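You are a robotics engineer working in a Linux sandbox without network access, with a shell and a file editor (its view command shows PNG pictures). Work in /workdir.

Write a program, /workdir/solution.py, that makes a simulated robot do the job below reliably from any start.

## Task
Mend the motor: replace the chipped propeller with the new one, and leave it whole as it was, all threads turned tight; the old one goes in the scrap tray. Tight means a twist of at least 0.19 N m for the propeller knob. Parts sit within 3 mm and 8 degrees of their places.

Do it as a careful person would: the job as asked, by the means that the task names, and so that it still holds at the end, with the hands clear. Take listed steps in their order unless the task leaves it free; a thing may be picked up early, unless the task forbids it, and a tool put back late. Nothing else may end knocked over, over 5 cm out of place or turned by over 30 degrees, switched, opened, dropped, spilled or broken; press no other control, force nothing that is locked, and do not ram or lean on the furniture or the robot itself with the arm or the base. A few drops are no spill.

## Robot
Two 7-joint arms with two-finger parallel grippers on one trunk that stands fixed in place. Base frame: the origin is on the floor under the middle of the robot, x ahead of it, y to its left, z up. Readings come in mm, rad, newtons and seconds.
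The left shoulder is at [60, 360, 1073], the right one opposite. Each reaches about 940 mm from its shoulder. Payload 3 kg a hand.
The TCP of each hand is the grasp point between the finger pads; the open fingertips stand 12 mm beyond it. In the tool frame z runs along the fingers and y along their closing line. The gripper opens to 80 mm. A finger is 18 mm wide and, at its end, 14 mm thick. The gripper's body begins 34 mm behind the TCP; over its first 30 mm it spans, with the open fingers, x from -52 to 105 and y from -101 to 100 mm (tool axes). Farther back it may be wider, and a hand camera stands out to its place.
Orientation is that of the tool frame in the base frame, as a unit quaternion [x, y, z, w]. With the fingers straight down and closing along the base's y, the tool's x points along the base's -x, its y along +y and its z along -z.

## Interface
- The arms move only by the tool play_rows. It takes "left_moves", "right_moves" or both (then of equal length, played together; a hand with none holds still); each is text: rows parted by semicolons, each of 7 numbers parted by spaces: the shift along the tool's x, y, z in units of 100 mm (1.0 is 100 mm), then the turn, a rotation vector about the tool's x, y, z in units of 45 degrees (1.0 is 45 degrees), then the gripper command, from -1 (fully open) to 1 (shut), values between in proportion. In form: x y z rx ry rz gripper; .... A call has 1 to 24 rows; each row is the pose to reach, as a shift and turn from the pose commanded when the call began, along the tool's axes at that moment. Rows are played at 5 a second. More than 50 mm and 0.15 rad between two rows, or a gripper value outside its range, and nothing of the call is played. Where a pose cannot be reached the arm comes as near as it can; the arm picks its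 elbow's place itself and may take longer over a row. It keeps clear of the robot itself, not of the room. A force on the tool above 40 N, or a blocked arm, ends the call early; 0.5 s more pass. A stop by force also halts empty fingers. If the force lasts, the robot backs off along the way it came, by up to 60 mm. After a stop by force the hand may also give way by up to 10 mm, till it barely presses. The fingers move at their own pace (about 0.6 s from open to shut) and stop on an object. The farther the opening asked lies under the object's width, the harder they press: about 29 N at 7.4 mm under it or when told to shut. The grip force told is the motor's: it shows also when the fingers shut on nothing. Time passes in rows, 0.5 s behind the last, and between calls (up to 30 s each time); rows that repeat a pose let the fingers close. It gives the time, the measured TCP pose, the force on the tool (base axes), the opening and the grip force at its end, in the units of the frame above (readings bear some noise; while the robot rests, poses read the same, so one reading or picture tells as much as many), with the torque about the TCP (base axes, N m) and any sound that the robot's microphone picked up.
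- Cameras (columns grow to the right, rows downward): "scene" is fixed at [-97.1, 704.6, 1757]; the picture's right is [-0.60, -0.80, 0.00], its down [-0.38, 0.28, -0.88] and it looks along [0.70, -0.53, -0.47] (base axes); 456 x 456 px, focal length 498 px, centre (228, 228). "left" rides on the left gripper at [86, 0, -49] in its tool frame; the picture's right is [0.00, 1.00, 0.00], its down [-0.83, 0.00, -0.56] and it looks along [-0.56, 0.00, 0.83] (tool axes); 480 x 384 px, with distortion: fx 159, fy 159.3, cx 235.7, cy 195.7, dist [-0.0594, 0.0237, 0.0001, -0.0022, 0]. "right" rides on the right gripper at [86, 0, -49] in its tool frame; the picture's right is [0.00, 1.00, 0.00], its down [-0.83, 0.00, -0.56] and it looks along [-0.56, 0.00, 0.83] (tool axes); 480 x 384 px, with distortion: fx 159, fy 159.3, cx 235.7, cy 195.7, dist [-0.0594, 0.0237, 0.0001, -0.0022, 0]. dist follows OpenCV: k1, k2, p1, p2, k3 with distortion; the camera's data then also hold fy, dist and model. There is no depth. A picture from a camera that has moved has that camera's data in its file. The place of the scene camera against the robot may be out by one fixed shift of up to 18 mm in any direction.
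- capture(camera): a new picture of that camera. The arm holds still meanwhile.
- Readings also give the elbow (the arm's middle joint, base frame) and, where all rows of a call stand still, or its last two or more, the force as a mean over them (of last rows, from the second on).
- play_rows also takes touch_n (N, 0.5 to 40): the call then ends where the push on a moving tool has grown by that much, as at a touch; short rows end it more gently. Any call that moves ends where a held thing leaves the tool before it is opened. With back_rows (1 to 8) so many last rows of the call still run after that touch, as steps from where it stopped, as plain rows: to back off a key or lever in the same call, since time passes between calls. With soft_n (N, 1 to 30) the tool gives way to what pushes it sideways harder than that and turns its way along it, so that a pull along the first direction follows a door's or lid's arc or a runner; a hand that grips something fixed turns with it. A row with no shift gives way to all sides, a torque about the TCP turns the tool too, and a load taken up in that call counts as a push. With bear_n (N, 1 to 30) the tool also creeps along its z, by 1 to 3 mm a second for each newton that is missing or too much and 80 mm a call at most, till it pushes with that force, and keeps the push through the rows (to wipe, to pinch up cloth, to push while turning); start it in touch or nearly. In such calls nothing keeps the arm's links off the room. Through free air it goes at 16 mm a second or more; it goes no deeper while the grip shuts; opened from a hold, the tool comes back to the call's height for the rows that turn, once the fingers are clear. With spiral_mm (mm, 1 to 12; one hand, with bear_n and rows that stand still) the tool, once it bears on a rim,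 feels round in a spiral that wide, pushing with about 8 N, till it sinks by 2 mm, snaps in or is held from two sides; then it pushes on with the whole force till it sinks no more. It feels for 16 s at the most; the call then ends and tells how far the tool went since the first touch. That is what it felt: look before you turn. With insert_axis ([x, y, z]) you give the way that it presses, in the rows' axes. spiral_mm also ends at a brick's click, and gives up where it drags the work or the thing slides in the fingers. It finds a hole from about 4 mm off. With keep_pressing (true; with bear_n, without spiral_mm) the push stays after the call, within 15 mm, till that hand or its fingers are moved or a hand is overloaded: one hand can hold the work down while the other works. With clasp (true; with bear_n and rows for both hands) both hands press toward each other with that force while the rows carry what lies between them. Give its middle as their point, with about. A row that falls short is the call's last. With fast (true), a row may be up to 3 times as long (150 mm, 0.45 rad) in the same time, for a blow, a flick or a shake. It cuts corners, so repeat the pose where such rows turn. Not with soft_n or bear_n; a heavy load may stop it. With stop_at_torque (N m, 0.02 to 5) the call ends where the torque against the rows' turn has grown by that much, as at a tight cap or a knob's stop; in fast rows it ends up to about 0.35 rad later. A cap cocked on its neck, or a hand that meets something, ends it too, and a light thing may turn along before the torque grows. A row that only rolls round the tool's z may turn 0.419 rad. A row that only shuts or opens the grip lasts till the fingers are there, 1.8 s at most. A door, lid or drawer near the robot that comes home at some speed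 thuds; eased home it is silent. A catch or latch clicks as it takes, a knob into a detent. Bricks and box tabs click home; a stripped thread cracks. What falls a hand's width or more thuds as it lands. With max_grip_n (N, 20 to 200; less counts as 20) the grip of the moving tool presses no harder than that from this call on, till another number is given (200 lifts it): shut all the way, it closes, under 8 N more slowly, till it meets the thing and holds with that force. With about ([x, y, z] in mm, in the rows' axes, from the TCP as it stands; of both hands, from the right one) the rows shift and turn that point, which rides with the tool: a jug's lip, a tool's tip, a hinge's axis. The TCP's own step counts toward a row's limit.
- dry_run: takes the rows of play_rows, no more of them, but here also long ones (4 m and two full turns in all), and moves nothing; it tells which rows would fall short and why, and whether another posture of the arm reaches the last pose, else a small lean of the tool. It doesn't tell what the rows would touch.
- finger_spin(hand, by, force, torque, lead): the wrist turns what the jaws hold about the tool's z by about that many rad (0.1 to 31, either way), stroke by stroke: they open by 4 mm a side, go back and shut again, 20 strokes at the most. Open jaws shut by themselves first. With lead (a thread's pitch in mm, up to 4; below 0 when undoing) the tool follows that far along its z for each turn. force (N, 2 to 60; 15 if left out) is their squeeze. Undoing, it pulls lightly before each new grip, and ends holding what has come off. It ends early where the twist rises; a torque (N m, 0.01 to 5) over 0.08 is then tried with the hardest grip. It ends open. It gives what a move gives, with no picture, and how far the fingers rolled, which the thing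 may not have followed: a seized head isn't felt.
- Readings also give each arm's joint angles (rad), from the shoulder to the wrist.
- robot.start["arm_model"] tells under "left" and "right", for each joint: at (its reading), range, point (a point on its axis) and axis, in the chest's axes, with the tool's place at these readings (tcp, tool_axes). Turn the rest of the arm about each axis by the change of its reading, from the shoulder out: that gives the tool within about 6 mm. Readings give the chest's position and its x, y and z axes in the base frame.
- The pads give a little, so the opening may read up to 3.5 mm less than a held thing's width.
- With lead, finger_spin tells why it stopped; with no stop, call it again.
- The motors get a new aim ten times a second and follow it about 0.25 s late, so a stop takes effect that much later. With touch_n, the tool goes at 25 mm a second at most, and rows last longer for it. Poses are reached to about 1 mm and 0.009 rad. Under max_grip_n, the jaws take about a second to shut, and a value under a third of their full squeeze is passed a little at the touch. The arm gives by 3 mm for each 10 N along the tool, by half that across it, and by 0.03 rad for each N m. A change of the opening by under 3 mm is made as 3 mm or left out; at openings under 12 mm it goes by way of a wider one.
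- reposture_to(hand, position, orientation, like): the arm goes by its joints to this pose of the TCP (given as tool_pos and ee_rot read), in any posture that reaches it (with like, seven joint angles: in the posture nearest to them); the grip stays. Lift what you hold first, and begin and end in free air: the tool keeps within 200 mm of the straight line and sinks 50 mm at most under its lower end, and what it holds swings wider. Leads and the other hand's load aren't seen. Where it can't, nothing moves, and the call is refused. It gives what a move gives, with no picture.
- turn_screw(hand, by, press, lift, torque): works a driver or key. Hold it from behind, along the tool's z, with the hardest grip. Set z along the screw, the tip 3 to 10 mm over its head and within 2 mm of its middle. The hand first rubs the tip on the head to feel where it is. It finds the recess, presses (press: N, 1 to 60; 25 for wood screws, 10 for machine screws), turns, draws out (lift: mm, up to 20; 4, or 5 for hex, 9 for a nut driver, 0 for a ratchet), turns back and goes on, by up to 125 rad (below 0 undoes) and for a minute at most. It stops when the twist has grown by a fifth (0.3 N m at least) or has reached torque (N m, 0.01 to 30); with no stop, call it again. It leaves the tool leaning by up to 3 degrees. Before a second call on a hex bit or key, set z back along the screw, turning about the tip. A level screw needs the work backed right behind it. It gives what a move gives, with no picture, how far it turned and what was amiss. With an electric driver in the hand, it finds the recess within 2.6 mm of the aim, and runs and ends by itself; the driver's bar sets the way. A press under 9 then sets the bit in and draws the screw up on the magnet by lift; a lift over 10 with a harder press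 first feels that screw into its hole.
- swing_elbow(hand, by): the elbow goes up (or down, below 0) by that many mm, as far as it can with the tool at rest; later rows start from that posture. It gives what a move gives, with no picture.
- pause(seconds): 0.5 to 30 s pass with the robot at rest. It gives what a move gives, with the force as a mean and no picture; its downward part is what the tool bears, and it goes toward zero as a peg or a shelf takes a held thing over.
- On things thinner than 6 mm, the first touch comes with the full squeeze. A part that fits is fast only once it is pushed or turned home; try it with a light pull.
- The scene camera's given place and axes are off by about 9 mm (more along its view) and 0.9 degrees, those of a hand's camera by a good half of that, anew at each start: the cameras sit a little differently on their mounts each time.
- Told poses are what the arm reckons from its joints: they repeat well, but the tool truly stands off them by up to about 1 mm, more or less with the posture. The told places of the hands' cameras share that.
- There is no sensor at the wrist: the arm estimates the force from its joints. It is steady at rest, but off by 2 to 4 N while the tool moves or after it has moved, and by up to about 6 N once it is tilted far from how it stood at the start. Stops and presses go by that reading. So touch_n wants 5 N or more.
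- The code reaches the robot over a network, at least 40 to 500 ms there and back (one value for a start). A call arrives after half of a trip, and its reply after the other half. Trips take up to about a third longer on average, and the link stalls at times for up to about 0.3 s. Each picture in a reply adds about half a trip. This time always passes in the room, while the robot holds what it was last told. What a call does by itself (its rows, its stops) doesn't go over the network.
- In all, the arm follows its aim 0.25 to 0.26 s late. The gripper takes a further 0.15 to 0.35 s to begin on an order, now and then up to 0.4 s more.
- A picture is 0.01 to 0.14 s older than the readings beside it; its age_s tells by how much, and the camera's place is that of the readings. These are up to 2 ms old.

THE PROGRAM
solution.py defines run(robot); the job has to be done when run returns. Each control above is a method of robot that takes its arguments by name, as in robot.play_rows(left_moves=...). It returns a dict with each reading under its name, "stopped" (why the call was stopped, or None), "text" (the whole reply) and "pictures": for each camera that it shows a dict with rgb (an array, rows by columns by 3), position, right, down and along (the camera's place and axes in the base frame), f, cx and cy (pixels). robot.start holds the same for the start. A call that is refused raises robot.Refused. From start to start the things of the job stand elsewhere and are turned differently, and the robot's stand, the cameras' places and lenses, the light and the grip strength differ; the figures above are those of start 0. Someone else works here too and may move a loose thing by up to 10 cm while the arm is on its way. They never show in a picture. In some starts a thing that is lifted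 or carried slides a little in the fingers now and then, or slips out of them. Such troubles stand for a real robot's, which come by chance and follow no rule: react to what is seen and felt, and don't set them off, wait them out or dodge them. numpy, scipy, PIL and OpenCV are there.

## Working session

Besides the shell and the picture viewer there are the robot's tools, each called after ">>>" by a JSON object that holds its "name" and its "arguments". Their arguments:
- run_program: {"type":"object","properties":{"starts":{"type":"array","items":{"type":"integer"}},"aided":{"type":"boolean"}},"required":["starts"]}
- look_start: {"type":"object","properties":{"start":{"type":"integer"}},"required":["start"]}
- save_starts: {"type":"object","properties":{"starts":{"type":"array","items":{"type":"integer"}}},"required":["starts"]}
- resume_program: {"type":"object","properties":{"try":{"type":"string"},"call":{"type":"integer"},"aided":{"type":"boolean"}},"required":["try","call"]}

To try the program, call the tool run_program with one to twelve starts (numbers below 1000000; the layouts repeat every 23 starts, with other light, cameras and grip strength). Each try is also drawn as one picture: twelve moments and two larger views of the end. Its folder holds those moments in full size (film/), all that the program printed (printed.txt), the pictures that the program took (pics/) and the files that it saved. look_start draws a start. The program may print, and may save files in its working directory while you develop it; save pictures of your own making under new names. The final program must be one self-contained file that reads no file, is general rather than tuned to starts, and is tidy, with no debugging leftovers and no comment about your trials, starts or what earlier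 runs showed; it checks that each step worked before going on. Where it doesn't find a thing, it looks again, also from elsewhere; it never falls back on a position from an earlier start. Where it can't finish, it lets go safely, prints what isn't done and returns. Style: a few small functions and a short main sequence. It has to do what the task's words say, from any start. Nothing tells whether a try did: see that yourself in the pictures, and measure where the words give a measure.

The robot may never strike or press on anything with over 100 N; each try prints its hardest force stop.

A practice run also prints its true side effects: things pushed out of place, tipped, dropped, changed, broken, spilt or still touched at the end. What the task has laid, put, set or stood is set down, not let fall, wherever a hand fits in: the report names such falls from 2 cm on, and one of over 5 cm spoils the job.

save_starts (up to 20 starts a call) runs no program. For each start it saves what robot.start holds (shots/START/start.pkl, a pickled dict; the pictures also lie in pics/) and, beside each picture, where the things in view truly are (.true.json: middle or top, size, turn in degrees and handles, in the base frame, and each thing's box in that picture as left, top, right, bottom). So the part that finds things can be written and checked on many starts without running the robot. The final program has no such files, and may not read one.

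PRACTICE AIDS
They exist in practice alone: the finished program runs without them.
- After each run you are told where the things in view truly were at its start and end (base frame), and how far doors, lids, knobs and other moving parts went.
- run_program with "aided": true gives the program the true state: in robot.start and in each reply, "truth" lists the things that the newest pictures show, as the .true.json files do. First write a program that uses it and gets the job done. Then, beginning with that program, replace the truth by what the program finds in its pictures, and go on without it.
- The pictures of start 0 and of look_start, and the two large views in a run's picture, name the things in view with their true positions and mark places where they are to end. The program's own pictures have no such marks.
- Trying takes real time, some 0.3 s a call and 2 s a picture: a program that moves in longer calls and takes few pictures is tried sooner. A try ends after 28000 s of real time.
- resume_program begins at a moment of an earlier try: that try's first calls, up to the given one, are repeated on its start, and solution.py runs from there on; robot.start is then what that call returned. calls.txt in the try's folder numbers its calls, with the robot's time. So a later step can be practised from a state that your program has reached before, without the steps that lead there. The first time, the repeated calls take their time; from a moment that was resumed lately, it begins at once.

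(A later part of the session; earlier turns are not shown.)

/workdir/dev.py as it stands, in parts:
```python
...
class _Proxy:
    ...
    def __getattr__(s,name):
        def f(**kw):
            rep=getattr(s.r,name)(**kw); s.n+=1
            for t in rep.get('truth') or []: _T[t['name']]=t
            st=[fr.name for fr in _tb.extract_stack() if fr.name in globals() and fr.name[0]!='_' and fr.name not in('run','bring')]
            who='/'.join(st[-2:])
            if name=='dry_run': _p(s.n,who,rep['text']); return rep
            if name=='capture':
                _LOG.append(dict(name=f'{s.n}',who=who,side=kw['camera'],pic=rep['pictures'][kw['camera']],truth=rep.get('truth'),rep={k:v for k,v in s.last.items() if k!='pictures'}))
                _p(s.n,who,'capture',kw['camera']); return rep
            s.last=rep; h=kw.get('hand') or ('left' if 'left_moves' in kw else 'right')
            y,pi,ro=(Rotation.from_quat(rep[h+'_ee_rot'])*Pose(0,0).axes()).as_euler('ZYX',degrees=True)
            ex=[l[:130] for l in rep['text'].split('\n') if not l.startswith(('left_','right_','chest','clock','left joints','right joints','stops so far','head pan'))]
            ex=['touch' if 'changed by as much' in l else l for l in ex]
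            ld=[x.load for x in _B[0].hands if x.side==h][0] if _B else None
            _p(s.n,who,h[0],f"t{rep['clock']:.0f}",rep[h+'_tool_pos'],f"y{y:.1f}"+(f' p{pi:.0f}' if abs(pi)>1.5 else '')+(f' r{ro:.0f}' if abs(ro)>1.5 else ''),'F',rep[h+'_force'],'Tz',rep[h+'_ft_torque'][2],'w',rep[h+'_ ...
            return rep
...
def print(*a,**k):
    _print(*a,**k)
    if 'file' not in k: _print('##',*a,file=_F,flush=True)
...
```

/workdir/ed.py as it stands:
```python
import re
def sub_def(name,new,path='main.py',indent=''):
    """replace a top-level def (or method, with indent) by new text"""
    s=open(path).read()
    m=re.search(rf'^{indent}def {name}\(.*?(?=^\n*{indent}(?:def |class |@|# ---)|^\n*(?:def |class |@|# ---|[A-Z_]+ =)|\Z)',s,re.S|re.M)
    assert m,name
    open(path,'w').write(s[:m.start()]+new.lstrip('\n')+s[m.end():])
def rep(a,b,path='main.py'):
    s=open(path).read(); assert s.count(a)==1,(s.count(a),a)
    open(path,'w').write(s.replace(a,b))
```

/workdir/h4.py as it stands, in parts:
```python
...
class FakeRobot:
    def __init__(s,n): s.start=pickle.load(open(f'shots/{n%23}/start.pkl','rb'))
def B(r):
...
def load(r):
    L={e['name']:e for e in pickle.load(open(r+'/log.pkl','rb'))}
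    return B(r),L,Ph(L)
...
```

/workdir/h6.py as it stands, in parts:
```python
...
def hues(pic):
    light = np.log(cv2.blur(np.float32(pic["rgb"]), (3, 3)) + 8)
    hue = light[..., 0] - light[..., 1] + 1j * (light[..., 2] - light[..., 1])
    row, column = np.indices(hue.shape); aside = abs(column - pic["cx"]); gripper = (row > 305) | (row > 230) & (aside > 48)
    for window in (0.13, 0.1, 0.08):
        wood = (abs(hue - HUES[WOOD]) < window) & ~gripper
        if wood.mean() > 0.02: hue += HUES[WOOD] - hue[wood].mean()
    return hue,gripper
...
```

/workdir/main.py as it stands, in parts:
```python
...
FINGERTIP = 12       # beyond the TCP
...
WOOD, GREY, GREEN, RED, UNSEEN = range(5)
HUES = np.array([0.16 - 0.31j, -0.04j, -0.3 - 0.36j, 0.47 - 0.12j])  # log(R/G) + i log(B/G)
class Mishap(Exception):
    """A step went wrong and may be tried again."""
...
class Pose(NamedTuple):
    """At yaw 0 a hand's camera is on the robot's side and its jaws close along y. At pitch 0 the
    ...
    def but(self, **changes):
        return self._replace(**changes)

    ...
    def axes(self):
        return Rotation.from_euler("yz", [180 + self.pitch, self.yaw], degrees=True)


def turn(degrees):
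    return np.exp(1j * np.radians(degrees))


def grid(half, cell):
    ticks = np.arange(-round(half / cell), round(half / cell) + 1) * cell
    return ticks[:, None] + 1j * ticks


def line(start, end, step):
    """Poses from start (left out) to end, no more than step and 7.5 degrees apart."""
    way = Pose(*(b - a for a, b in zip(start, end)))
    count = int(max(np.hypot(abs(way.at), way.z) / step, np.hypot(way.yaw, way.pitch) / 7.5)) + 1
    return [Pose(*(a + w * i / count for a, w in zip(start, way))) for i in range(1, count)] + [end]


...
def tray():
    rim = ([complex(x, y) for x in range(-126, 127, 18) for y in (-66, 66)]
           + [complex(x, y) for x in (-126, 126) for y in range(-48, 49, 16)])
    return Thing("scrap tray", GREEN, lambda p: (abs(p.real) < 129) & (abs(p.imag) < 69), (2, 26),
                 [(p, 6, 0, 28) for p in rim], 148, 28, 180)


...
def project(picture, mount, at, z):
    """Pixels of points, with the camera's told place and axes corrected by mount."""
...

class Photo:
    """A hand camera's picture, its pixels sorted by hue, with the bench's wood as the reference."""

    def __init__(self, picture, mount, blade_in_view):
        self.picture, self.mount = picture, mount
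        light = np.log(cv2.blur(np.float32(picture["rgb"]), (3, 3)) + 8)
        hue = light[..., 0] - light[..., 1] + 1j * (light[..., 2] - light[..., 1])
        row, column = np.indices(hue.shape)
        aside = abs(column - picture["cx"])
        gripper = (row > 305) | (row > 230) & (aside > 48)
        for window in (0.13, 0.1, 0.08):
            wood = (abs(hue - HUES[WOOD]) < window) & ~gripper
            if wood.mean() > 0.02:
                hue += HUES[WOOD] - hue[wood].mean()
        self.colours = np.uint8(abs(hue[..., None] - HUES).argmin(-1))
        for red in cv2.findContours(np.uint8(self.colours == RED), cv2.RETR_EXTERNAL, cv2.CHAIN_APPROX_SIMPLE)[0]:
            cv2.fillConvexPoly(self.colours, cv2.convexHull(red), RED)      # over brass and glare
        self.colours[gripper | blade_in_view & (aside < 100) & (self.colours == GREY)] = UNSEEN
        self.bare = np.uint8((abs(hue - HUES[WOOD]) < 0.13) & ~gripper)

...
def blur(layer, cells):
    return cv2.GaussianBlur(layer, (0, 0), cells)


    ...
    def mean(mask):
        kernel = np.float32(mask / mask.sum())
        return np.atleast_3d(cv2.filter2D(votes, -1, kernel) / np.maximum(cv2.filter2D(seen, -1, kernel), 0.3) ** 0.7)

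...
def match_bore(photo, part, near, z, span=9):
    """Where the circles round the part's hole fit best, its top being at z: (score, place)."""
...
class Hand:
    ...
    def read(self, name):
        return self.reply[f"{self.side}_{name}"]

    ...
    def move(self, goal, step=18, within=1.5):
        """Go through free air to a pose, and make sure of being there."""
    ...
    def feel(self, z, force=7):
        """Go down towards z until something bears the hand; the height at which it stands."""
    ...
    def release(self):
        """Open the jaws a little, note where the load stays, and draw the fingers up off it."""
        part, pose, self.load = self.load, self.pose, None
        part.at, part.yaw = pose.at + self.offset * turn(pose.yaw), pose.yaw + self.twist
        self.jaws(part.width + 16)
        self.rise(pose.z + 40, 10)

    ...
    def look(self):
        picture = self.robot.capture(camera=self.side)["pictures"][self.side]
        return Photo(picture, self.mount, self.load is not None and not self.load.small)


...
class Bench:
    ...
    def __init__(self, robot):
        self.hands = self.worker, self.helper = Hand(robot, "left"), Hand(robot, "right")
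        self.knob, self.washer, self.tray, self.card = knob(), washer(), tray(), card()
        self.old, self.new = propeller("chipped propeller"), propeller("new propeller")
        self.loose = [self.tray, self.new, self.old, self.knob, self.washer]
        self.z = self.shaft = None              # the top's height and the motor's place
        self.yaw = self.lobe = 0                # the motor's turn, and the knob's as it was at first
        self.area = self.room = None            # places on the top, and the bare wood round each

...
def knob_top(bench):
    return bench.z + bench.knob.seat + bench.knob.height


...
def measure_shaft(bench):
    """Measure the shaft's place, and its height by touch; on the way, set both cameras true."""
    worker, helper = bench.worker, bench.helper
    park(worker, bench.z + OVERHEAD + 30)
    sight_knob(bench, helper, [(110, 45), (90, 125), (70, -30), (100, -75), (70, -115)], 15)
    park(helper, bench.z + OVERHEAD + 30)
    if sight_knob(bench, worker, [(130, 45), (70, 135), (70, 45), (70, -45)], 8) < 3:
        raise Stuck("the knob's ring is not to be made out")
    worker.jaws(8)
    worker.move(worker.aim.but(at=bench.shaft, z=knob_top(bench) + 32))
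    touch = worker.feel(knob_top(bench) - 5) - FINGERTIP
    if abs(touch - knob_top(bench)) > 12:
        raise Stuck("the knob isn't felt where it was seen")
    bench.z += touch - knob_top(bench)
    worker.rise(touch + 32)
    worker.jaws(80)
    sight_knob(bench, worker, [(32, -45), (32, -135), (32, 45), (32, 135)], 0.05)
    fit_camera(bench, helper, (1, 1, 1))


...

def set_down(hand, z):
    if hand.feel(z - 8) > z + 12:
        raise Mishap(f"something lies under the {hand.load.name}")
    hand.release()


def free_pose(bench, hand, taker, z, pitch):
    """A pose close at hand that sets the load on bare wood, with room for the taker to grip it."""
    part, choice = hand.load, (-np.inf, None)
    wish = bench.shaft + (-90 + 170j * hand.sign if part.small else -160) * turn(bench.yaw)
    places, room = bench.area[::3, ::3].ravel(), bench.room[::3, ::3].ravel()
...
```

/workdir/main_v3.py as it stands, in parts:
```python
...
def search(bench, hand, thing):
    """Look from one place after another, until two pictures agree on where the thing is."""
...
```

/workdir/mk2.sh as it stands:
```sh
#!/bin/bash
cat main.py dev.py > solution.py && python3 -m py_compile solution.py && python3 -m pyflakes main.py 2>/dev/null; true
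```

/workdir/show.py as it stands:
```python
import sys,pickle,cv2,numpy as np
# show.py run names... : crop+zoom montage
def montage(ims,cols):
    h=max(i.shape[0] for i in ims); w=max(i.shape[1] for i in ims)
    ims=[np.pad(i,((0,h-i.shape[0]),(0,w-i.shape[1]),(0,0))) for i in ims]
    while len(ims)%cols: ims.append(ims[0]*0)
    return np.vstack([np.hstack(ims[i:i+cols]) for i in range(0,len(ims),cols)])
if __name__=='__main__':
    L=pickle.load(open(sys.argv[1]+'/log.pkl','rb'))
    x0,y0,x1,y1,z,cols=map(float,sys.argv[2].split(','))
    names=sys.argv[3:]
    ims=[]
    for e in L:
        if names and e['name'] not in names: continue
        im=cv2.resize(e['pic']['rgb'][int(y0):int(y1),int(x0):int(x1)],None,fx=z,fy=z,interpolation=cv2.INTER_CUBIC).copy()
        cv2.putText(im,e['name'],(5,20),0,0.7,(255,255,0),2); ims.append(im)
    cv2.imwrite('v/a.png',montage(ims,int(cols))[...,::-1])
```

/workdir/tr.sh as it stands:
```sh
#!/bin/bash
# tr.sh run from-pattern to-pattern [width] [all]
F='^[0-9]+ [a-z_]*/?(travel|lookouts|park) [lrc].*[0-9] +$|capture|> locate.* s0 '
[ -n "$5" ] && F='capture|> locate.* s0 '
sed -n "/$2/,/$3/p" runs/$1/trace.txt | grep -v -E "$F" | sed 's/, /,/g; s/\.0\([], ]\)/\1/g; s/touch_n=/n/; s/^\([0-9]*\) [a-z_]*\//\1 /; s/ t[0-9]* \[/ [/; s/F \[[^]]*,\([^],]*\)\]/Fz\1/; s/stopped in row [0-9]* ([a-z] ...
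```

```bash
cd /workdir && cat > c1.py <<'EOF'
from main import *
import pickle,glob,json,os
import matplotlib; matplotlib.use('Agg'); import matplotlib.pyplot as plt
R=[]
def med(h): return np.median(h.real)+1j*np.median(h.imag) if h.size>3 else np.nan
for d in sorted(glob.glob('shots/*'),key=lambda d:int(d[6:])):
    s=pickle.load(open(d+'/start.pkl','rb')); tr={}
    for f in glob.glob(d+'/pics/*.true.json'):
        j=json.load(open(f)); j=j if isinstance(j,list) else j.get('things',j)
        for t in j: tr[t['name']]=t
    def C(n): return complex(*tr[n].get('centre',tr[n].get('top'))[:2])
    if 'chipped propeller' not in tr: continue
    sh=C('chipped propeller'); yaw=tr['chipped propeller']['yaw']+90
    for side in('left','right'):
        p=s['pictures'][side]; light=np.log(cv2.blur(np.float32(p['rgb']),(3,3))+8); hue=light[...,0]-light[...,1]+1j*(light[...,2]-light[...,1])
        def at(a,z):
            px=np.round(project(p,np.zeros(6),np.ravel(a),z)).astype(int); ok=(px[:,0]>=0)&(px[:,0]<480)&(px[:,1]>=0)&(px[:,1]<230); return med(hue[px[ok,1],px[ok,0]])
        g=grid(1,.05)
        R.append((int(d[6:]),side,at(sh+(-140+70*g.real+400j*g.imag)*turn(yaw),740),at(sh+(-330+70*g.real+400j*g.imag)*turn(yaw),740),med(hue[372:,100:380]),
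          at(C('new propeller')+12*g,770) if 'new propeller' in tr else np.nan, at(C('scrap tray')+40*g,750) if 'scrap tray' in tr else np.nan, np.median(p['rgb'][372:,100:380,1]),np.median(p['rgb'][:230,:,1])))
pickle.dump(R,open('c1.pkl','wb'))
A=np.array([r[2:7] for r in R]); print(len(A))
fig,ax=plt.subplots(1,3,figsize=(15,5))
for a,ref,t in zip(ax,(0*A[:,0],A[:,2],A[:,0]),('raw','minus gripper','minus wood')):
    for k,c in enumerate(('orange','b','k','gray','g')): a.plot((A[:,k]-ref).real,(A[:,k]-ref).imag,'.',color=c)
    a.set_title(t); a.grid(); a.axis('equal')
plt.tight_layout(); plt.savefig('v/a.png',dpi=80)
print('gripper G',np.percentile([r[7] for r in R],[0,5,50,95,100]),'scene G',np.percentile([r[8] for r in R],[0,5,50,95,100]))
EOF
python3 c1.py
```

```text
Traceback (most recent call last):
  File "/workdir/c1.py", line 3, in <module>
    import matplotlib; matplotlib.use('Agg'); import matplotlib.pyplot as plt
    ^^^^^^^^^^^^^^^^^
ModuleNotFoundError: No module named 'matplotlib'
```

View /workdir/v/a.png

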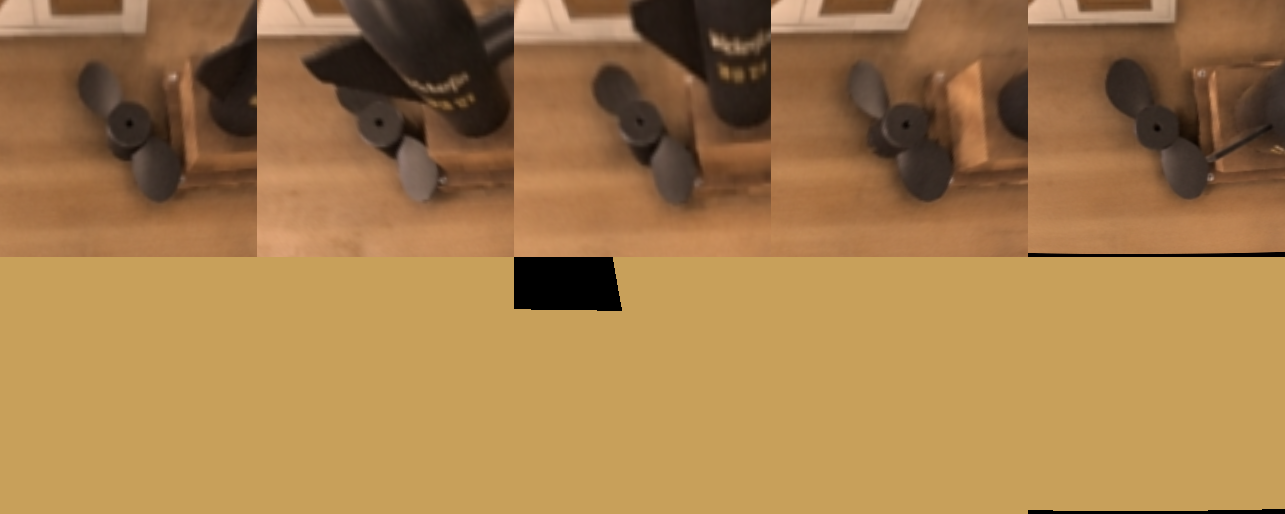

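```bash
cd /workdir && python3 - <<'EOF'
s=open('c1.py').read()
s=s.replace("import matplotlib; matplotlib.use('Agg'); import matplotlib.pyplot as plt\n","")
i=s.index("fig,ax="); j=s.index("print('gripper G'")
s=s[:i]+'''ims=[]
for ref,t in zip((0*A[:,0],A[:,2],A[:,0]-HUES[0]),('raw','minus gripper','wood fixed')):
    im=np.full((400,400,3),255,np.uint8); f=lambda h:(int(200+300*h.real),int(130-300*h.imag))
    for v in np.arange(-1,1,.1): cv2.line(im,f(v-2j),f(v+2j),(0,0,0) if abs(v)<.01 else (225,)*3); cv2.line(im,f(1j*v-2),f(1j*v+2),(0,0,0) if abs(v)<.01 else (225,)*3)
    for k,c in enumerate(((0,140,255),(255,0,0),(0,0,0),(200,0,200),(0,160,0))):
        for h in A[:,k]-ref:
            if np.isfinite(h): cv2.circle(im,f(h),1,c,-1)
    cv2.putText(im,t,(5,390),0,.5,(0,0,0)); ims.append(im)
cv2.imwrite('v/a.png',np.hstack(ims))
'''+s[j:]
open('c1.py','w').write(s)
EOF
python3 c1.py
```

```text
166
gripper G [111.  129.  196.5 243.  255. ] scene G [ 88.    95.   112.   137.75 148.  ]
```

View /workdir/v/a.png

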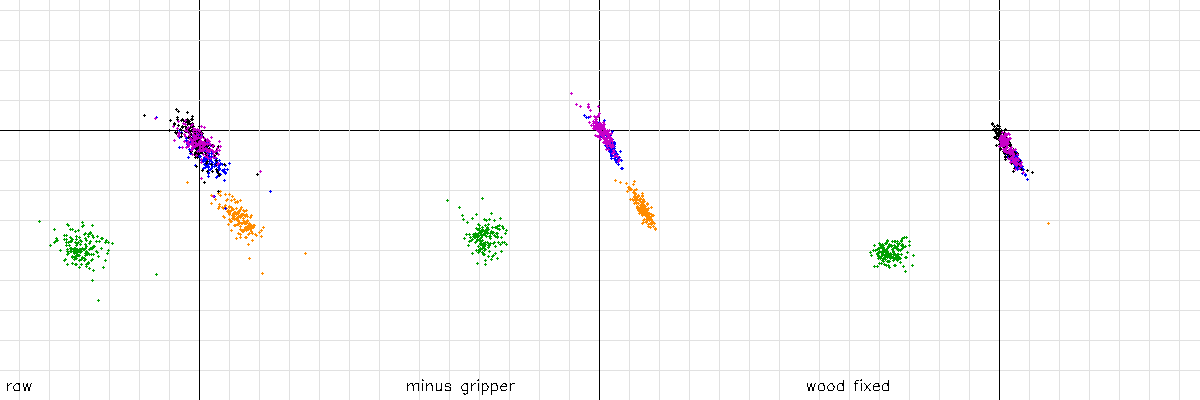

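```bash
cd /workdir && cat > c2.py <<'EOF'
from h4 import *
def med(h): return np.median(h.real)+1j*np.median(h.imag)
out=[]
for r in sorted(glob.glob('runs/01[67]*')):
    L=pickle.load(open(r+'/log.pkl','rb'))
    for side in ('left','right'):
        H=[];N=[];Bs=[]
        for e in L:
            if e['side']!=side: continue
            rgb=e['pic']['rgb']; light=np.log(cv2.blur(np.float32(rgb),(3,3))+8); hue=light[...,0]-light[...,1]+1j*(light[...,2]-light[...,1])
            H.append(hue[374:].mean()); N.append((rgb[374:].max(-1)>252).mean()); Bs.append(rgb[374:,:,1].mean())
        H=np.array(H); out.append((abs(H-med(H)).max(),r[5:],side[0],np.round(med(H),2),round(max(N),2),int(min(Bs))))
for o in sorted(out)[::-1][:6]: print(o)
print(np.median([o[0] for o in out]))
for o in sorted(out,key=lambda o:-o[4])[:3]: print(o)
EOF
python3 c2.py | sed 's/np\.[a-z0-9]*//g'
```

```text
((0.13262774), '016_start17', 'l', (-0.03+0.01j), (0.0), 81)
((0.1313811), '017_start24', 'l', (-0.06+0.05j), (0.13), 80)
((0.12691246), '016_start0', 'l', (-0.03-0.03j), (0.06), 98)
((0.12229161), '016_start20', 'l', (0.01-0j), (0.0), 121)
((0.120504946), '016_start0', 'r', (0.04-0.1j), (0.0), 90)
((0.11762629), '016_start13', 'l', (-0.02+0j), (0.2), 100)
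0.07645339
((0.115882665), '017_start39', 'l', (0.19-0.15j), (0.98), 136)
((0.058851793), '017_start25', 'r', (-0.01-0.06j), (0.96), 134)
((0.11390183), '017_start27', 'l', (-0.01+0.01j), (0.84), 122)
```

```bash
cd /workdir && cat > e1.py <<'EOF'
from ed import *
rep("""        for window in (0.13, 0.1, 0.08):
            wood = (abs(hue - HUES[WOOD]) < window) & ~gripper
            if wood.mean() > 0.02:
                hue += HUES[WOOD] - hue[wood].mean()
""","""        hue -= colour_cast(hue[::6, ::6].ravel())
""")
rep('''class Photo:
    """A hand camera's picture, its pixels sorted by hue, with the bench's wood as the reference."""
''','''def colour_cast(hues):
    """The shift that brings many hues both to the bench's wood and to grey; the wood sets it exactly."""
    casts = grid(0.33, 0.03).reshape(-1, 1)
    wood, grey = ((abs(hues - casts - HUES[colour]) < 0.09).mean(1) for colour in (WOOD, GREY))
    cast = casts[np.argmax((wood + 0.005) * grey), 0]
    for window in (0.1, 0.08, 0.08):
        wood = abs(hues - cast - HUES[WOOD]) < window
        if wood.mean() > 0.02:
            cast = hues[wood].mean() - HUES[WOOD]
    return cast


class Photo:
    """A hand camera's picture, its pixels sorted by hue."""
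''')
EOF
python3 e1.py; cat > c2.py <<'EOF'
from h4 import *
def med(h): return np.median(h.real)+1j*np.median(h.imag)
def cc(rgb):
    light=np.log(cv2.blur(np.float32(rgb),(3,3))+8); hue=light[...,0]-light[...,1]+1j*(light[...,2]-light[...,1]); return colour_cast(hue[::6,::6].ravel())
out=[]
for r in sorted(glob.glob('runs/01[467]*')):
    L=pickle.load(open(r+'/log.pkl','rb'))
    for side in ('left','right'):
        E=[e for e in L if e['side']==side]; H=np.array([cc(e['pic']['rgb']) for e in E]); k=abs(H-med(H)).argmax()
        out.append((round(abs(H-med(H)).max(),3),r[5:],side[0],np.round(med(H),2),np.round(H[k],2),E[k]['name'],E[k]['who']))
for o in sorted(out,key=lambda o:-o[0])[:8]: print(o)
print(np.median([o[0] for o in out]))
R=pickle.load(open('c1.pkl','rb'))
d=[(round(abs(cc(pickle.load(open(f'shots/{r[0]}/start.pkl','rb'))['pictures'][r[1]]['rgb'])+HUES[0]-r[2]),3),r[:2]) for r in R]
print(sorted(d)[-4:])
EOF
python3 c2.py | sed 's/np\.[a-z0-9]*//g'
```

```text
((0.071), '017_start28', 'r', (-0.01+0.01j), (-0.04+0.07j), '88', 'lay_in_tray/over_tray')
((0.061), '014_start5', 'r', (0.02+0j), (-0+0.06j), '95', 'lay_in_tray')
((0.053), '014_start19', 'r', (-0.02+0.04j), (0.01-0j), '145', 'take/straddle')
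((0.051), '014_start10', 'r', (0.04-0.03j), (0.07-0.07j), '149', 'take/straddle')
((0.051), '017_start26', 'r', (-0.05+0.05j), (-0.08+0.1j), '92', 'lay_in_tray/over_tray')
((0.047), '017_start24', 'r', (-0.06+0.08j), (-0.03+0.04j), '101', 'take/see_hole')
((0.047), '017_start30', 'r', (-0.02+0.07j), (-0.04+0.11j), '108', 'lay_in_tray/over_tray')
((0.045), '016_start0', 'r', (-0.01-0j), (0.02-0.04j), '97', 'approach/inspect')
0.0245
[((0.036), (907, 'left')), ((0.037), (953, 'right')), ((0.038), (18, 'left')), ((0.046), (14, 'right'))]
```

```bash
cd /workdir && cat > e1.py <<'EOF'
from ed import *
sub_def('set_down','''
def set_down(hand, z):
    """Lower the load until it is borne with the TCP near z, and let go."""
    over = hand.feel(z - 8) - z
    if over > 12:
        raise Mishap(f"something is in the way of the {hand.load.name}")
    if over < -5 and not hand.load.upset:
        raise Mishap(f"nothing bears the {hand.load.name}")
    hand.release()
''')
rep("""    worker.move(worker.aim.but(at=bench.shaft, z=knob_top(bench) + 32))
    touch = worker.feel(knob_top(bench) - 5) - FINGERTIP
    if abs(touch - knob_top(bench)) > 12:""","""    worker.move(worker.aim.but(at=bench.shaft, z=knob_top(bench) + 45))
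    touch = worker.feel(knob_top(bench) - 25) - FINGERTIP
    if abs(touch - knob_top(bench)) > 28:""")
EOF
python3 e1.py; ./tr.sh 017_start39 'locate new propeller True n2 s600 .0.65' '^130 ' 170 all | grep -v "park"; grep -h "> sight_knob" runs/01[67]*/trace.txt | awk '{print $6}' | paste - - - | awk '{printf "%.0f/%.0f ",$1-740,$2-740}'; grep -h "> spot_motor" runs/01[67]*/trace.txt | awk '{printf "%d ",$4-740}'; grep -h "> sight_knob" runs/01[67]*/trace.txt | awk '{print $4}' | paste - - - | sort | uniq -c
```

```text
 > locate new propeller True n2 s600 [0.65] (676.2,70.0) y42.2 T[673,67,760] y-138 t0
118 travel l [570,285.3,980.1] y24.1 p26 Fz1.4 w 80.1 0.1 
119 travel l [701.3,91.6,821.3] y41.5 p45 Fz1.3 w 80.1 0.1 
120 travel l [679.8,71.5,820.8] y41.6 p45 Fz0.5 w 80.1 0 
121 travel l [680.4,73.5,819.4] y42.6 p45 Fz0.4 w 80.1 0.2 
 > hover new propeller (679.9,73.4) y42 p45 gap 7
 > inspect new propeller True bore [0.45] (672.4,67.2) y43.8 T[673,67,760] y-138 t0
123 travel l [701.2,94,819.3] y42.4 p45 Fz1 w 80.1 0.1 
124 travel l [697.4,91.9,819.1] y44.2 p45 Fz1.2 w 80.1 0 
125 travel l [675.9,70.4,819.5] y44.1 p45 Fz0.6 w 80.1 0 
 > hover new propeller (676,70.7) y44 p45 gap 3
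126 grip_part l [676,70.3,819.6] y44.1 p45 Fz0.7 w 71.1 0.1 
127 grip_part l [676.3,70.2,779.4] y44 p45 Fz1.1 w 71.1 0.1 n7 
128 grip_part l [676.4,70.2,779.4] y44.1 p45 Fz1.5 w 54 28.1 
129 take l [676.2,70.1,817.3] y44.1 p45 Fz1 w 43.1 0.1 [': the held thing left the tool'] T[673,69,760] y-142 t0
## Trying again: the new propeller slipped out of the fingers.
130 recover l [675.8,70.1,817.4] y44.1 p45 Fz0.8 w 70.8 0 
8/-3 2/4 -3/-0 -4/3 -2/4 -2/-4 -6/-8 -7/-3 -1/-3 -6/-2 9/-0 1/-6 -4/4 -4/-2 -4/7 -0/1 -5/2 -1/3 17/8 -4/5 -5/13 -3/1 -4/-0 2/0 14 8 2 2 14 8 2 2 2 -4 8 2 2 14 8 8 2 14 14 8 8 -4 2 8       1 n=4	n=4	
      1 n=4	n=4	n=4
      2 n=4	n=4	n=5
     19 n=5	n=4	n=4
      1 n=5	n=4	n=5
```

```bash
cd /workdir && ./mk2.sh
```

```text
(no output)
```

>>> {"name": "run_program", "arguments": {"starts": [32,33,39,40,41,42,43,44,45,46,47,48], "aided": true}}

```text
start 32: the program ran to its end; ended at 882 s after 266 calls; force stops 0; side effects: none; picture: runs/021_start32/film.png
truly, at the start (base frame, mm): new propeller middle [636.0, 269.0, 760.0], turned -6.0 degrees; anode washer middle [690.0, 90.0, 1008.0], turned -83.0 degrees; propeller knob middle [690.0, 87.0, 1022.0], turned -83.0 degrees; chipped propeller middle [690.0, 90.0, 983.0], turned -83.0 degrees; scrap tray top [696.0, -148.0, 744.0], turned -96.0 degrees
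truly, at the end (base frame, mm): new propeller middle [690.0, 90.0, 983.0], turned -84.0 degrees; anode washer middle [689.0, 90.0, 1008.0], turned -78.0 degrees; propeller knob middle [687.0, 91.0, 1022.0], turned 159.0 degrees; chipped propeller middle [684.0, -152.0, 764.0], turned -93.0 degrees; scrap tray top [696.0, -148.0, 744.0], turned -96.0 degrees
Done: find the things.
Done: take the knob off.
Done: take the washer off.
Trying again: the chipped propeller slipped out of the fingers.
Done: scrap the chipped propeller.
Trying again: the new propeller has slid in the fingers.
Done: fit the new propeller.
Done: put the washer back.
Done: screw the knob on tight.

start 33: the program ran to its end; ended at 795 s after 235 calls; force stops 0; side effects: none; picture: runs/021_start33/film.png
truly, at the start (base frame, mm): new propeller middle [775.0, 189.0, 760.0], turned 106.0 degrees; anode washer middle [738.0, -29.0, 1008.0], turned -88.0 degrees; propeller knob middle [739.0, -32.0, 1022.0], turned -88.0 degrees; chipped propeller middle [738.0, -29.0, 983.0], turned -88.0 degrees; scrap tray top [666.0, -279.0, 744.0], turned -113.0 degrees
truly, at the end (base frame, mm): new propeller middle [738.0, -29.0, 983.0], turned 92.0 degrees; anode washer middle [739.0, -29.0, 1008.0], turned -147.0 degrees; propeller knob middle [741.0, -27.0, 1022.0], turned 34.0 degrees; chipped propeller middle [672.0, -279.0, 764.0], turned -108.0 degrees; scrap tray top [666.0, -279.0, 744.0], turned -113.0 degrees
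Done: find the things.
Done: take the knob off.
Done: take the washer off.
Done: scrap the chipped propeller.
Done: fit the new propeller.
Done: put the washer back.
Done: screw the knob on tight.

start 39: the program ran to its end; ended at 931 s after 305 calls; force stops 0; side effects: none; picture: runs/021_start39/film.png
truly, at the start (base frame, mm): new propeller middle [626.0, 174.0, 760.0], turned -171.0 degrees; anode washer middle [682.0, -58.0, 1008.0], turned -85.0 degrees; propeller knob middle [683.0, -61.0, 1022.0], turned -85.0 degrees; chipped propeller middle [682.0, -58.0, 983.0], turned -85.0 degrees; scrap tray top [699.0, -302.0, 744.0], turned -116.0 degrees
truly, at the end (base frame, mm): new propeller middle [682.0, -59.0, 983.0], turned 94.0 degrees; anode washer middle [683.0, -58.0, 1008.0], turned -116.0 degrees; propeller knob middle [680.0, -57.0, 1022.0], turned 152.0 degrees; chipped propeller middle [684.0, -309.0, 764.0], turned -112.0 degrees; scrap tray top [699.0, -302.0, 744.0], turned -116.0 degrees
Done: find the things.
Done: take the knob off.
Done: take the washer off.
Done: scrap the chipped propeller.
Trying again: the new propeller slipped out of the fingers.
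Done: fit the new propeller.
Done: put the washer back.
Trying again: the knob slipped out of the fingers.
Done: screw the knob on tight.

start 40: the program ran to its end; ended at 742 s after 209 calls; force stops 0; side effects: none; picture: runs/021_start40/film.png
truly, at the start (base frame, mm): new propeller middle [574.0, 216.0, 760.0], turned -116.0 degrees; anode washer middle [700.0, 114.0, 1008.0], turned -87.0 degrees; propeller knob middle [700.0, 111.0, 1022.0], turned -87.0 degrees; chipped propeller middle [700.0, 114.0, 983.0], turned -87.0 degrees; scrap tray top [617.0, -192.0, 744.0], turned -105.0 degrees
truly, at the end (base frame, mm): new propeller middle [700.0, 114.0, 983.0], turned -88.0 degrees; anode washer middle [700.0, 114.0, 1008.0], turned -87.0 degrees; propeller knob middle [700.0, 111.0, 1022.0], turned -88.0 degrees; chipped propeller middle [617.0, -193.0, 764.0], turned -100.0 degrees; scrap tray top [617.0, -192.0, 744.0], turned -105.0 degrees
Done: find the things.
Done: take the knob off.
Done: take the washer off.
Done: scrap the chipped propeller.
Done: fit the new propeller.
Done: put the washer back.
Done: screw the knob on tight.

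start 41: the program ran to its end; ended at 1082 s after 315 calls; force stops 0; side effects: none; picture: runs/021_start41/film.png
truly, at the start (base frame, mm): new propeller middle [703.0, 209.0, 760.0], turned 6.0 degrees; anode washer middle [747.0, 37.0, 1008.0], turned -94.0 degrees; propeller knob middle [747.0, 34.0, 1022.0], turned -94.0 degrees; chipped propeller middle [747.0, 37.0, 983.0], turned -94.0 degrees; scrap tray top [619.0, -234.0, 744.0], turned -101.0 degrees
truly, at the end (base frame, mm): new propeller middle [747.0, 37.0, 983.0], turned 86.0 degrees; anode washer middle [748.0, 37.0, 1008.0], turned -126.0 degrees; propeller knob middle [746.0, 34.0, 1022.0], turned -107.0 degrees; chipped propeller middle [621.0, -237.0, 764.0], turned -96.0 degrees; scrap tray top [619.0, -234.0, 744.0], turned -101.0 degrees
Done: find the things.
Done: take the knob off.
Done: take the washer off.
Done: scrap the chipped propeller.
Done: fit the new propeller.
Trying again: the washer slipped out of the fingers.
Done: put the washer back.
Trying again: the knob slipped out of the fingers.
Done: screw the knob on tight.

start 42: the program ran to its end; ended at 954 s after 289 calls; force stops 0; side effects: none; picture: runs/021_start42/film.png
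truly, at the start (base frame, mm): new propeller middle [772.0, 29.0, 760.0], turned 115.0 degrees; anode washer middle [749.0, -175.0, 1008.0], turned -95.0 degrees; propeller knob middle [749.0, -178.0, 1022.0], turned -95.0 degrees; chipped propeller middle [749.0, -175.0, 983.0], turned -95.0 degrees; scrap tray top [721.0, -428.0, 744.0], turned -127.0 degrees
truly, at the end (base frame, mm): new propeller middle [750.0, -175.0, 983.0], turned 85.0 degrees; anode washer middle [750.0, -175.0, 1008.0], turned -153.0 degrees; propeller knob middle [747.0, -173.0, 1022.0], turned 140.0 degrees; chipped propeller middle [711.0, -437.0, 764.0], turned -123.0 degrees; scrap tray top [721.0, -428.0, 744.0], turned -127.0 degrees
Done: find the things.
Done: take the knob off.
Done: take the washer off.
Done: scrap the chipped propeller.
Trying again: the new propeller slipped out of the fingers.
Done: fit the new propeller.
Done: put the washer back.
Trying again: the knob has slid in the fingers.
Done: screw the knob on tight.

start 43: the program ran to its end; ended at 800 s after 233 calls; force stops 0; side effects: none; picture: runs/021_start43/film.png
truly, at the start (base frame, mm): new propeller middle [786.0, 149.0, 760.0], turned -128.0 degrees; anode washer middle [751.0, -53.0, 1008.0], turned -95.0 degrees; propeller knob middle [751.0, -56.0, 1022.0], turned -95.0 degrees; chipped propeller middle [751.0, -53.0, 983.0], turned -95.0 degrees; scrap tray top [668.0, -293.0, 744.0], turned -77.0 degrees
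truly, at the end (base frame, mm): new propeller middle [751.0, -52.0, 983.0], turned -95.0 degrees; anode washer middle [751.0, -53.0, 1008.0], turned -157.0 degrees; propeller knob middle [753.0, -51.0, 1022.0], turned 28.0 degrees; chipped propeller middle [672.0, -292.0, 764.0], turned -72.0 degrees; scrap tray top [668.0, -293.0, 744.0], turned -77.0 degrees
Done: find the things.
Done: take the knob off.
Done: take the washer off.
Done: scrap the chipped propeller.
Done: fit the new propeller.
Done: put the washer back.
Done: screw the knob on tight.

start 44: the program ran to its end; ended at 813 s after 235 calls; force stops 0; side effects: none; picture: runs/021_start44/film.png
truly, at the start (base frame, mm): new propeller middle [726.0, 137.0, 760.0], turned 24.0 degrees; anode washer middle [713.0, -52.0, 1008.0], turned -93.0 degrees; propeller knob middle [713.0, -55.0, 1022.0], turned -93.0 degrees; chipped propeller middle [713.0, -52.0, 983.0], turned -93.0 degrees; scrap tray top [579.0, -276.0, 744.0], turned -90.0 degrees
truly, at the end (base frame, mm): new propeller middle [714.0, -53.0, 983.0], turned 87.0 degrees; anode washer middle [714.0, -53.0, 1008.0], turned -95.0 degrees; propeller knob middle [716.0, -51.0, 1022.0], turned 25.0 degrees; chipped propeller middle [576.0, -275.0, 764.0], turned -86.0 degrees; scrap tray top [579.0, -276.0, 744.0], turned -90.0 degrees
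Done: find the things.
Done: take the knob off.
Done: take the washer off.
Done: scrap the chipped propeller.
Trying again: the right hand can't get at the new propeller.
Done: fit the new propeller.
Done: put the washer back.
Done: screw the knob on tight.

start 45: the program ran to its end; ended at 789 s after 230 calls; force stops 0; side effects: none; picture: runs/021_start45/film.png
truly, at the start (base frame, mm): new propeller middle [747.0, 359.0, 760.0], turned 4.0 degrees; anode washer middle [786.0, 150.0, 1008.0], turned -83.0 degrees; propeller knob middle [787.0, 147.0, 1022.0], turned -83.0 degrees; chipped propeller middle [786.0, 150.0, 983.0], turned -83.0 degrees; scrap tray top [777.0, -122.0, 744.0], turned -70.0 degrees
truly, at the end (base frame, mm): new propeller middle [786.0, 150.0, 983.0], turned -82.0 degrees; anode washer middle [787.0, 151.0, 1008.0], turned -110.0 degrees; propeller knob middle [784.0, 152.0, 1022.0], turned 155.0 degrees; chipped propeller middle [776.0, -118.0, 764.0], turned -67.0 degrees; scrap tray top [777.0, -122.0, 744.0], turned -70.0 degrees
Done: find the things.
Done: take the knob off.
Done: take the washer off.
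Done: scrap the chipped propeller.
Done: fit the new propeller.
Done: put the washer back.
Done: screw the knob on tight.

start 46: the program ran to its end; ended at 1002 s after 327 calls; force stops 0; side effects: none; picture: runs/021_start46/film.png
truly, at the start (base frame, mm): new propeller middle [773.0, 284.0, 760.0], turned 38.0 degrees; anode washer middle [764.0, 123.0, 1008.0], turned -83.0 degrees; propeller knob middle [764.0, 120.0, 1022.0], turned -83.0 degrees; chipped propeller middle [764.0, 123.0, 983.0], turned -83.0 degrees; scrap tray top [780.0, -214.0, 744.0], turned -69.0 degrees
truly, at the end (base frame, mm): new propeller middle [764.0, 123.0, 983.0], turned 96.0 degrees; anode washer middle [764.0, 123.0, 1008.0], turned -107.0 degrees; propeller knob middle [764.0, 120.0, 1022.0], turned -84.0 degrees; chipped propeller middle [779.0, -214.0, 764.0], turned -64.0 degrees; scrap tray top [780.0, -214.0, 744.0], turned -69.0 degrees
Done: find the things.
Done: take the knob off.
Done: take the washer off.
Done: scrap the chipped propeller.
Done: fit the new propeller.
Done: put the washer back.
Trying again: the knob slipped out of the fingers.
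Trying again: the knob has slid in the fingers.
Done: screw the knob on tight.

start 47: the program ran to its end; ended at 848 s after 255 calls; force stops 1, the hardest at 42 N; side effects: none; picture: runs/021_start47/film.png
truly, at the start (base frame, mm): new propeller middle [659.0, 391.0, 760.0], turned -100.0 degrees; anode washer middle [728.0, 70.0, 1008.0], turned -83.0 degrees; propeller knob middle [729.0, 67.0, 1022.0], turned -83.0 degrees; chipped propeller middle [728.0, 70.0, 983.0], turned -83.0 degrees; scrap tray top [709.0, -187.0, 744.0], turned -80.0 degrees
truly, at the end (base frame, mm): new propeller middle [728.0, 69.0, 983.0], turned 96.0 degrees; anode washer middle [728.0, 69.0, 1008.0], turned -112.0 degrees; propeller knob middle [726.0, 71.0, 1022.0], turned 159.0 degrees; chipped propeller middle [710.0, -186.0, 764.0], turned -75.0 degrees; scrap tray top [709.0, -187.0, 744.0], turned -80.0 degrees
Done: find the things.
Done: take the knob off.
Done: take the washer off.
Done: scrap the chipped propeller.
Done: fit the new propeller.
Done: put the washer back.
Trying again: the knob has slid in the fingers.
Done: screw the knob on tight.

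start 48: the program ran to its end; ended at 840 s after 252 calls; force stops 0; side effects: none; picture: runs/021_start48/film.png
truly, at the start (base frame, mm): new propeller middle [621.0, 119.0, 760.0], turned 169.0 degrees; anode washer middle [714.0, -58.0, 1008.0], turned -88.0 degrees; propeller knob middle [714.0, -61.0, 1022.0], turned -88.0 degrees; chipped propeller middle [714.0, -58.0, 983.0], turned -88.0 degrees; scrap tray top [711.0, -328.0, 744.0], turned -68.0 degrees
truly, at the end (base frame, mm): new propeller middle [714.0, -58.0, 983.0], turned -88.0 degrees; anode washer middle [714.0, -58.0, 1008.0], turned 14.0 degrees; propeller knob middle [716.0, -56.0, 1022.0], turned 31.0 degrees; chipped propeller middle [699.0, -338.0, 764.0], turned -64.0 degrees; scrap tray top [711.0, -328.0, 744.0], turned -68.0 degrees
Done: find the things.
Done: take the knob off.
Trying again: the washer slipped out of the fingers.
Done: take the washer off.
Done: scrap the chipped propeller.
Done: fit the new propeller.
Trying again: the washer slipped out of the fingers.
Done: put the washer back.
Done: screw the knob on tight.
```

```bash
cd /workdir && cp main.py main_v5.py; cat > ev.py <<'EOF'
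import sys,glob,re,pickle
for r in sorted(glob.glob(f'runs/{sys.argv[1]}_*')):
    T=open(r+'/trace.txt').read().split('\n'); last={}
    for e in pickle.load(open(r+'/log.pkl','rb')):
        for t in e['truth'] or []: last[t['name']]=t
    o=[f"TILT {k} {t.get('tilt')}" for k,t in last.items() if (t.get('tilt') or 0)>3]
    for i,l in enumerate(T):
        w=l.split()
        if 'passed its limit' in l: o.append(f"FORCE {w[0]} {w[1]} "+re.search(r'at (\d+) N',l)[1])
        if 'out of reach' in l: o.append(f"reach {w[0]} {w[1]}")
        if l.startswith('## Try') and 'slipped' in l:
            p=T[i-1]; name=l.split('the ')[1].split(' slipped')[0]
            nxt=[x for x in T[i:] if x.startswith('  > locate '+name) or x.startswith('## Done')][0]
            o.append(f"slip {name} #{p.split()[0]} z{float(re.search(r'(\d+\.\d)\]',p)[1]):.0f} -> "+(nxt[nxt.find('T['):].replace('.0','').replace(', ',',') if 'T[' in nxt else 'shaft'))
    n=sum(' p55' in l and 'set_down' in l and 'touch_n' in l for l in T)
    if n: o.append(f'tips {n}')
    if o: print(r.split('start')[1],'; '.join(o))
EOF
python3 ev.py 021; python3 ev.py 016; ./tr.sh 021_start47 '^1 ' 'XXX' 150 all | grep -B5 -A3 "passed its"
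```

```text
32 slip chipped propeller #84 z1063 -> T[510,73,760] y-85 t0
39 slip new propeller #110 z967 -> T[619,167,760] y104 t0; slip knob #180 z911 -> T[611,-155,757] y-113 t144; tips 3
41 slip washer #172 z795 -> T[587,140,745] y-126 t0; slip knob #216 z933 -> T[638,333,748] y-113 t180; tips 2
42 slip new propeller #112 z974 -> T[752,-27,761] y131 t2
46 slip knob #198 z1081 -> T[576,203,748] y-160 t180; tips 2
47 FORCE 219 fit_knob/start_knob 42
48 TILT anode washer 180; slip washer #73 z823 -> T[587,-332,745] y-29 t180; slip washer #159 z1079 -> T[611,-136,745] y14 t180
0 slip new propeller #173 z926 -> T[545,99,760] y104 t0
11 slip washer #70 z1055 -> shaft
13 slip knob #194 z1080 -> T[585,293,748] y14 t0
16 slip knob #56 z1081 -> T[682,-66,1038] y-45 t17; slip washer #134 z1039 -> T[544,-107,745] y-129 t0; FORCE 173 lay_in_tray/set_down 58; slip new propeller #227 z816 -> T[625,150,760] y-174 t0; tips 2
18 slip new propeller #133 z935 -> T[685,232,760] y-12 t0; FORCE 235 start_knob/onto_shaft 43
20 reach 185 start_knob/onto_shaft
21 slip new propeller #108 z1080 -> T[592,122,760] y-44 t0
214 onto_shaft l [730.2,65.3,1053.2] y6.8 Fz1.2 w 34.3 39.4 T[731,70,1046] y161 t1
215 onto_shaft l [730.7,66.5,1052.4] y6.7 Fz-0.2 w 34.3 39 T[731,71,1045] y161 t0
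216 onto_shaft l [730.6,66.9,1041.1] y6.7 Fz1.9 w 34.3 38.4 n7 ['touch'] T[731,71,1034] y161 t0
217 onto_shaft l [731.1,66.9,1041.1] y6.7 Fz1.3 w 34.3 38.7 n7 ['touch'] T[732,71,1034] y161 t1
218 onto_shaft l [724.8,65.9,1035] y6.7 Fz0.3 w 34.3 39.2 bear_n=8 spiral_mm=4 ['went: [-6.3,-0.8,-5.8]',': it sank and bears again,or is held from tw
219 start_knob l [732.6,72.6,1034.6] y176.8 Fz-2.3 w 34.3 39.1 bear_n=6 [': the force on the tool passed its limit at 42 N (the readings are from afte
220 start_knob l [732.7,72.6,1034.7] y176.7 Fz-15.3 w 34.3 38.9 T[731,68,1028] y-28 t0
221 start_knob l [732.7,72.6,1034.6] y176.7 Fz-2.4 w 34.3 38.6 T[731,68,1028] y-28 t0
222 start_knob l [732.7,72.6,1034.6] y176.7 Fz-0.9 w 51.4 0 
```

```bash
cd /workdir && ./tr.sh 021_start47 'Done: put' '^214 ' 120 all | grep -E "see_hole|take |travel.*T\[|##" | tail -14; grep "> inspect washer" -B3 runs/021_start48/trace.txt runs/021_start47/trace.txt runs/021_start46/trace.txt | grep -E "capture|inspect washer" | cut -c10-150; python3 - <<'EOF'
from h4 import *
from show import montage
ims=[]
for r in ('021_start48','021_start41','016_start16'):
    b,L,P=load('runs/'+r)
    for k,e in L.items():
        t=T(e,'washer')
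        if t and ('inspect' in e['who'] or 'see_hole' in e['who']) and abs(t[0]-complex(*e['rep'][e['side']+'_tool_pos'][:2]))<15 and t[1]<760:
            u,v=np.int32(project(e['pic'],e['mount'],t[0],t[1])); im=cv2.resize(e['pic']['rgb'][v-32:v+32,u-32:u+32],None,fx=3,fy=3,interpolation=cv2.INTER_CUBIC)
            cv2.putText(im,f'{r[9:]}:{k} t{t[3]}',(3,12),0,.4,(255,255,0)); ims.append(im)
cv2.imwrite('v/a.png',montage(ims,5)[...,::-1])
EOF
```

```text
181 take l [617.6,242.2,793.6] y-100 Fz-2.3 w 35.3 38.7 T[618,242,788] y-10 t0
182 travel l [618.3,242.5,1079.8] y-100 Fz-1.4 w 35.3 39.5 T[618,242,1074] y-10 t0
183 travel l [723.2,77,1080.4] y59 Fz-0.2 w 33.4 38.7 T[720,71,1072] y159 t1
184 travel l [728.3,70.1,1080] y66.3 Fz0.5 w 33.4 38.7 T[726,64,1072] y166 t1
 > see_hole bore 0.30 offset (-11.8,-1.9) T[726,63,1071] y166 t1
## Trying again: the knob has slid in the fingers.
188 travel l [551.3,307.2,1080] y66.1 Fz-1.5 w 33.4 38.4 T[549,301,1072] y166 t1
189 travel l [550.8,307.3,798] y66.1 Fz-2.3 w 33.4 38.8 T[549,301,790] y166 t1
 > see_hole bore 0.50 offset (-2.2,2.5) T[549,301,748] y166 t0
209 take l [551.8,297.1,794.2] y15.2 Fz-2.5 w 35.3 38.8 T[549,301,788] y166 t0
210 travel l [551.3,295.7,1081.2] y15.2 Fz-1.8 w 34.3 39 T[551,300,1074] y169 t1
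211 travel l [726,68.2,1078.9] y6.7 Fz-1.2 w 34.3 38.9 T[727,73,1072] y161 t1
212 travel l [729.1,68.6,1080.8] y6.8 Fz-1.7 w 34.3 39 T[730,73,1073] y161 t1
 > see_hole bore 0.44 offset (-0.8,3.1) T[730,73,1073] y161 t1
start48/trace.txt-84 approach/inspect capture right
start48/trace.txt:  > inspect washer True bore [0.64] (587.1,-332.0) y-2.8 T[587.0, -332.0, 745.0] y-29.0 t180
start48/trace.txt-151 approach/inspect capture right
start48/trace.txt:  > inspect washer True bore [0.67] (537.5,-241.9) y0.0 T[538.0, -242.0, 745.0] y-26.0 t180
start48/trace.txt-171 approach/inspect capture right
start48/trace.txt:  > inspect washer True bore [0.66] (610.6,-136.5) y-1.7 T[611.0, -136.0, 745.0] y14.0 t180
start47/trace.txt-150 approach/inspect capture left
start47/trace.txt:  > inspect washer True bore [0.53] (561.3,217.2) y-24.7 T[562.0, 217.0, 745.0] y-106.0 t0
start46/trace.txt-167 approach/inspect capture left
start46/trace.txt:  > inspect washer True bore [0.56] (596.6,272.7) y-25.1 T[597.0, 272.0, 745.0] y-107.0 t0
```

View /workdir/v/a.png

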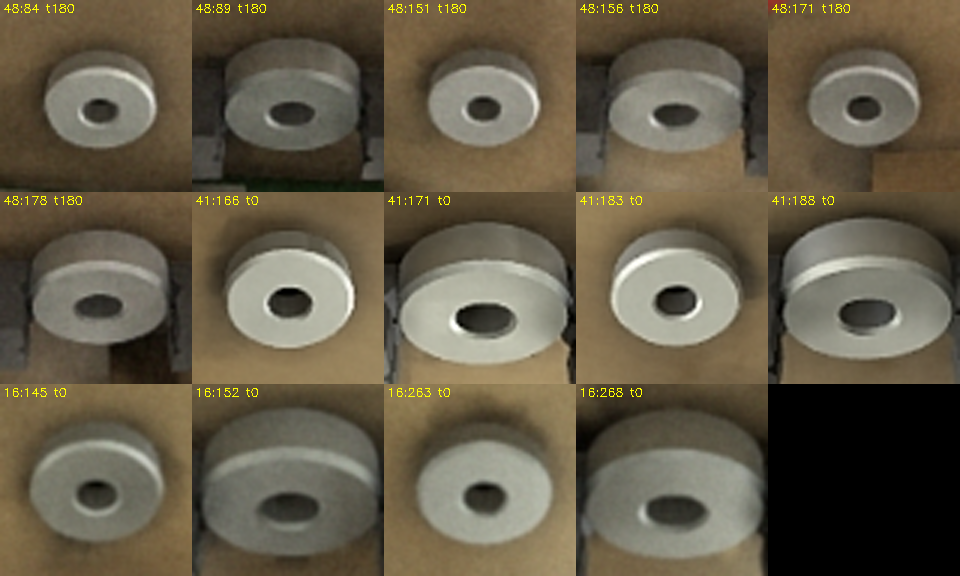

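```bash
cd /workdir && cat > c3.py <<'EOF'
from h4 import *
R=[]
for r in sorted(glob.glob('runs/01[67]*')+glob.glob('runs/021*')):
    try: b,L,P=load(r)
    except Exception: continue
    last=None
    for k,e in L.items():
        p=e['rep'][e['side']+'_tool_pos']; at=complex(*p[:2])
        if 'inspect' in e['who']: last=k
        if e['who']=='take/see_hole':
            w=e['rep'][e['side']+'_width']; yaw=(Rotation.from_quat(e['rep'][e['side']+'_ee_rot'])*Pose(0,0).axes()).as_euler('ZYX',degrees=True)[0]
            part=[t for t in (b.knob,b.washer,b.new,b.old) if T(e,t.name) and abs(T(e,t.name)[0]-at)<12 and T(e,t.name)[1]<800]
            if not part: continue
            part=part[0]; t=T(e,part.name); true=t[0]-3*turn(t[2])*(part is b.knob)
            a=match_bore(P[last],part,true,b.z+part.height,8)[1]
            c=match_bore(P[k],part,at,p[2]-part.hold+part.height,12)[1]; d=match_bore(P[k],part,at,b.z+part.height,12)[1]
            R.append((part.name[:3],e['side']==b.worker.side,[(x-true)/turn(yaw) for x in (a,c,d)],b.z-740,r[5:]))
for n in ('kno','was','new'):
    A=np.array([r[2] for r in R if r[0]==n and r[1]]); print(n,len(A),'x mean',A.real.mean(0).round(1),'sd',A.real.std(0).round(1),'max',abs(A.real).max(0).round(1),'y sd',A.imag.std(0).round(1),'max',abs(A.imag).max(0).round(1))
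print(np.percentile([r[3] for r in R],[0,10,50,90,100]).round(1))
EOF
python3 c3.py
```

```text
kno 42 x mean [0.2 0.3 0.5] sd [0.5 1.4 0.9] max [1.9 4.1 2.4] y sd [0.7 0.4 0.4] max [1.6 1.1 1.1]
was 37 x mean [0.1 0.5 0.2] sd [0.6 1.1 0.8] max [1.6 3.  2.1] y sd [0.6 0.5 0.5] max [1.2 1.5 1.7]
new 44 x mean [-0.   0.5  0.6] sd [0.6 1.3 1.1] max [1.7 3.  3.2] y sd [0.7 0.5 0.5] max [2.  1.5 1.3]
[-0.6 -0.4  0.2  0.5  0.6]
```

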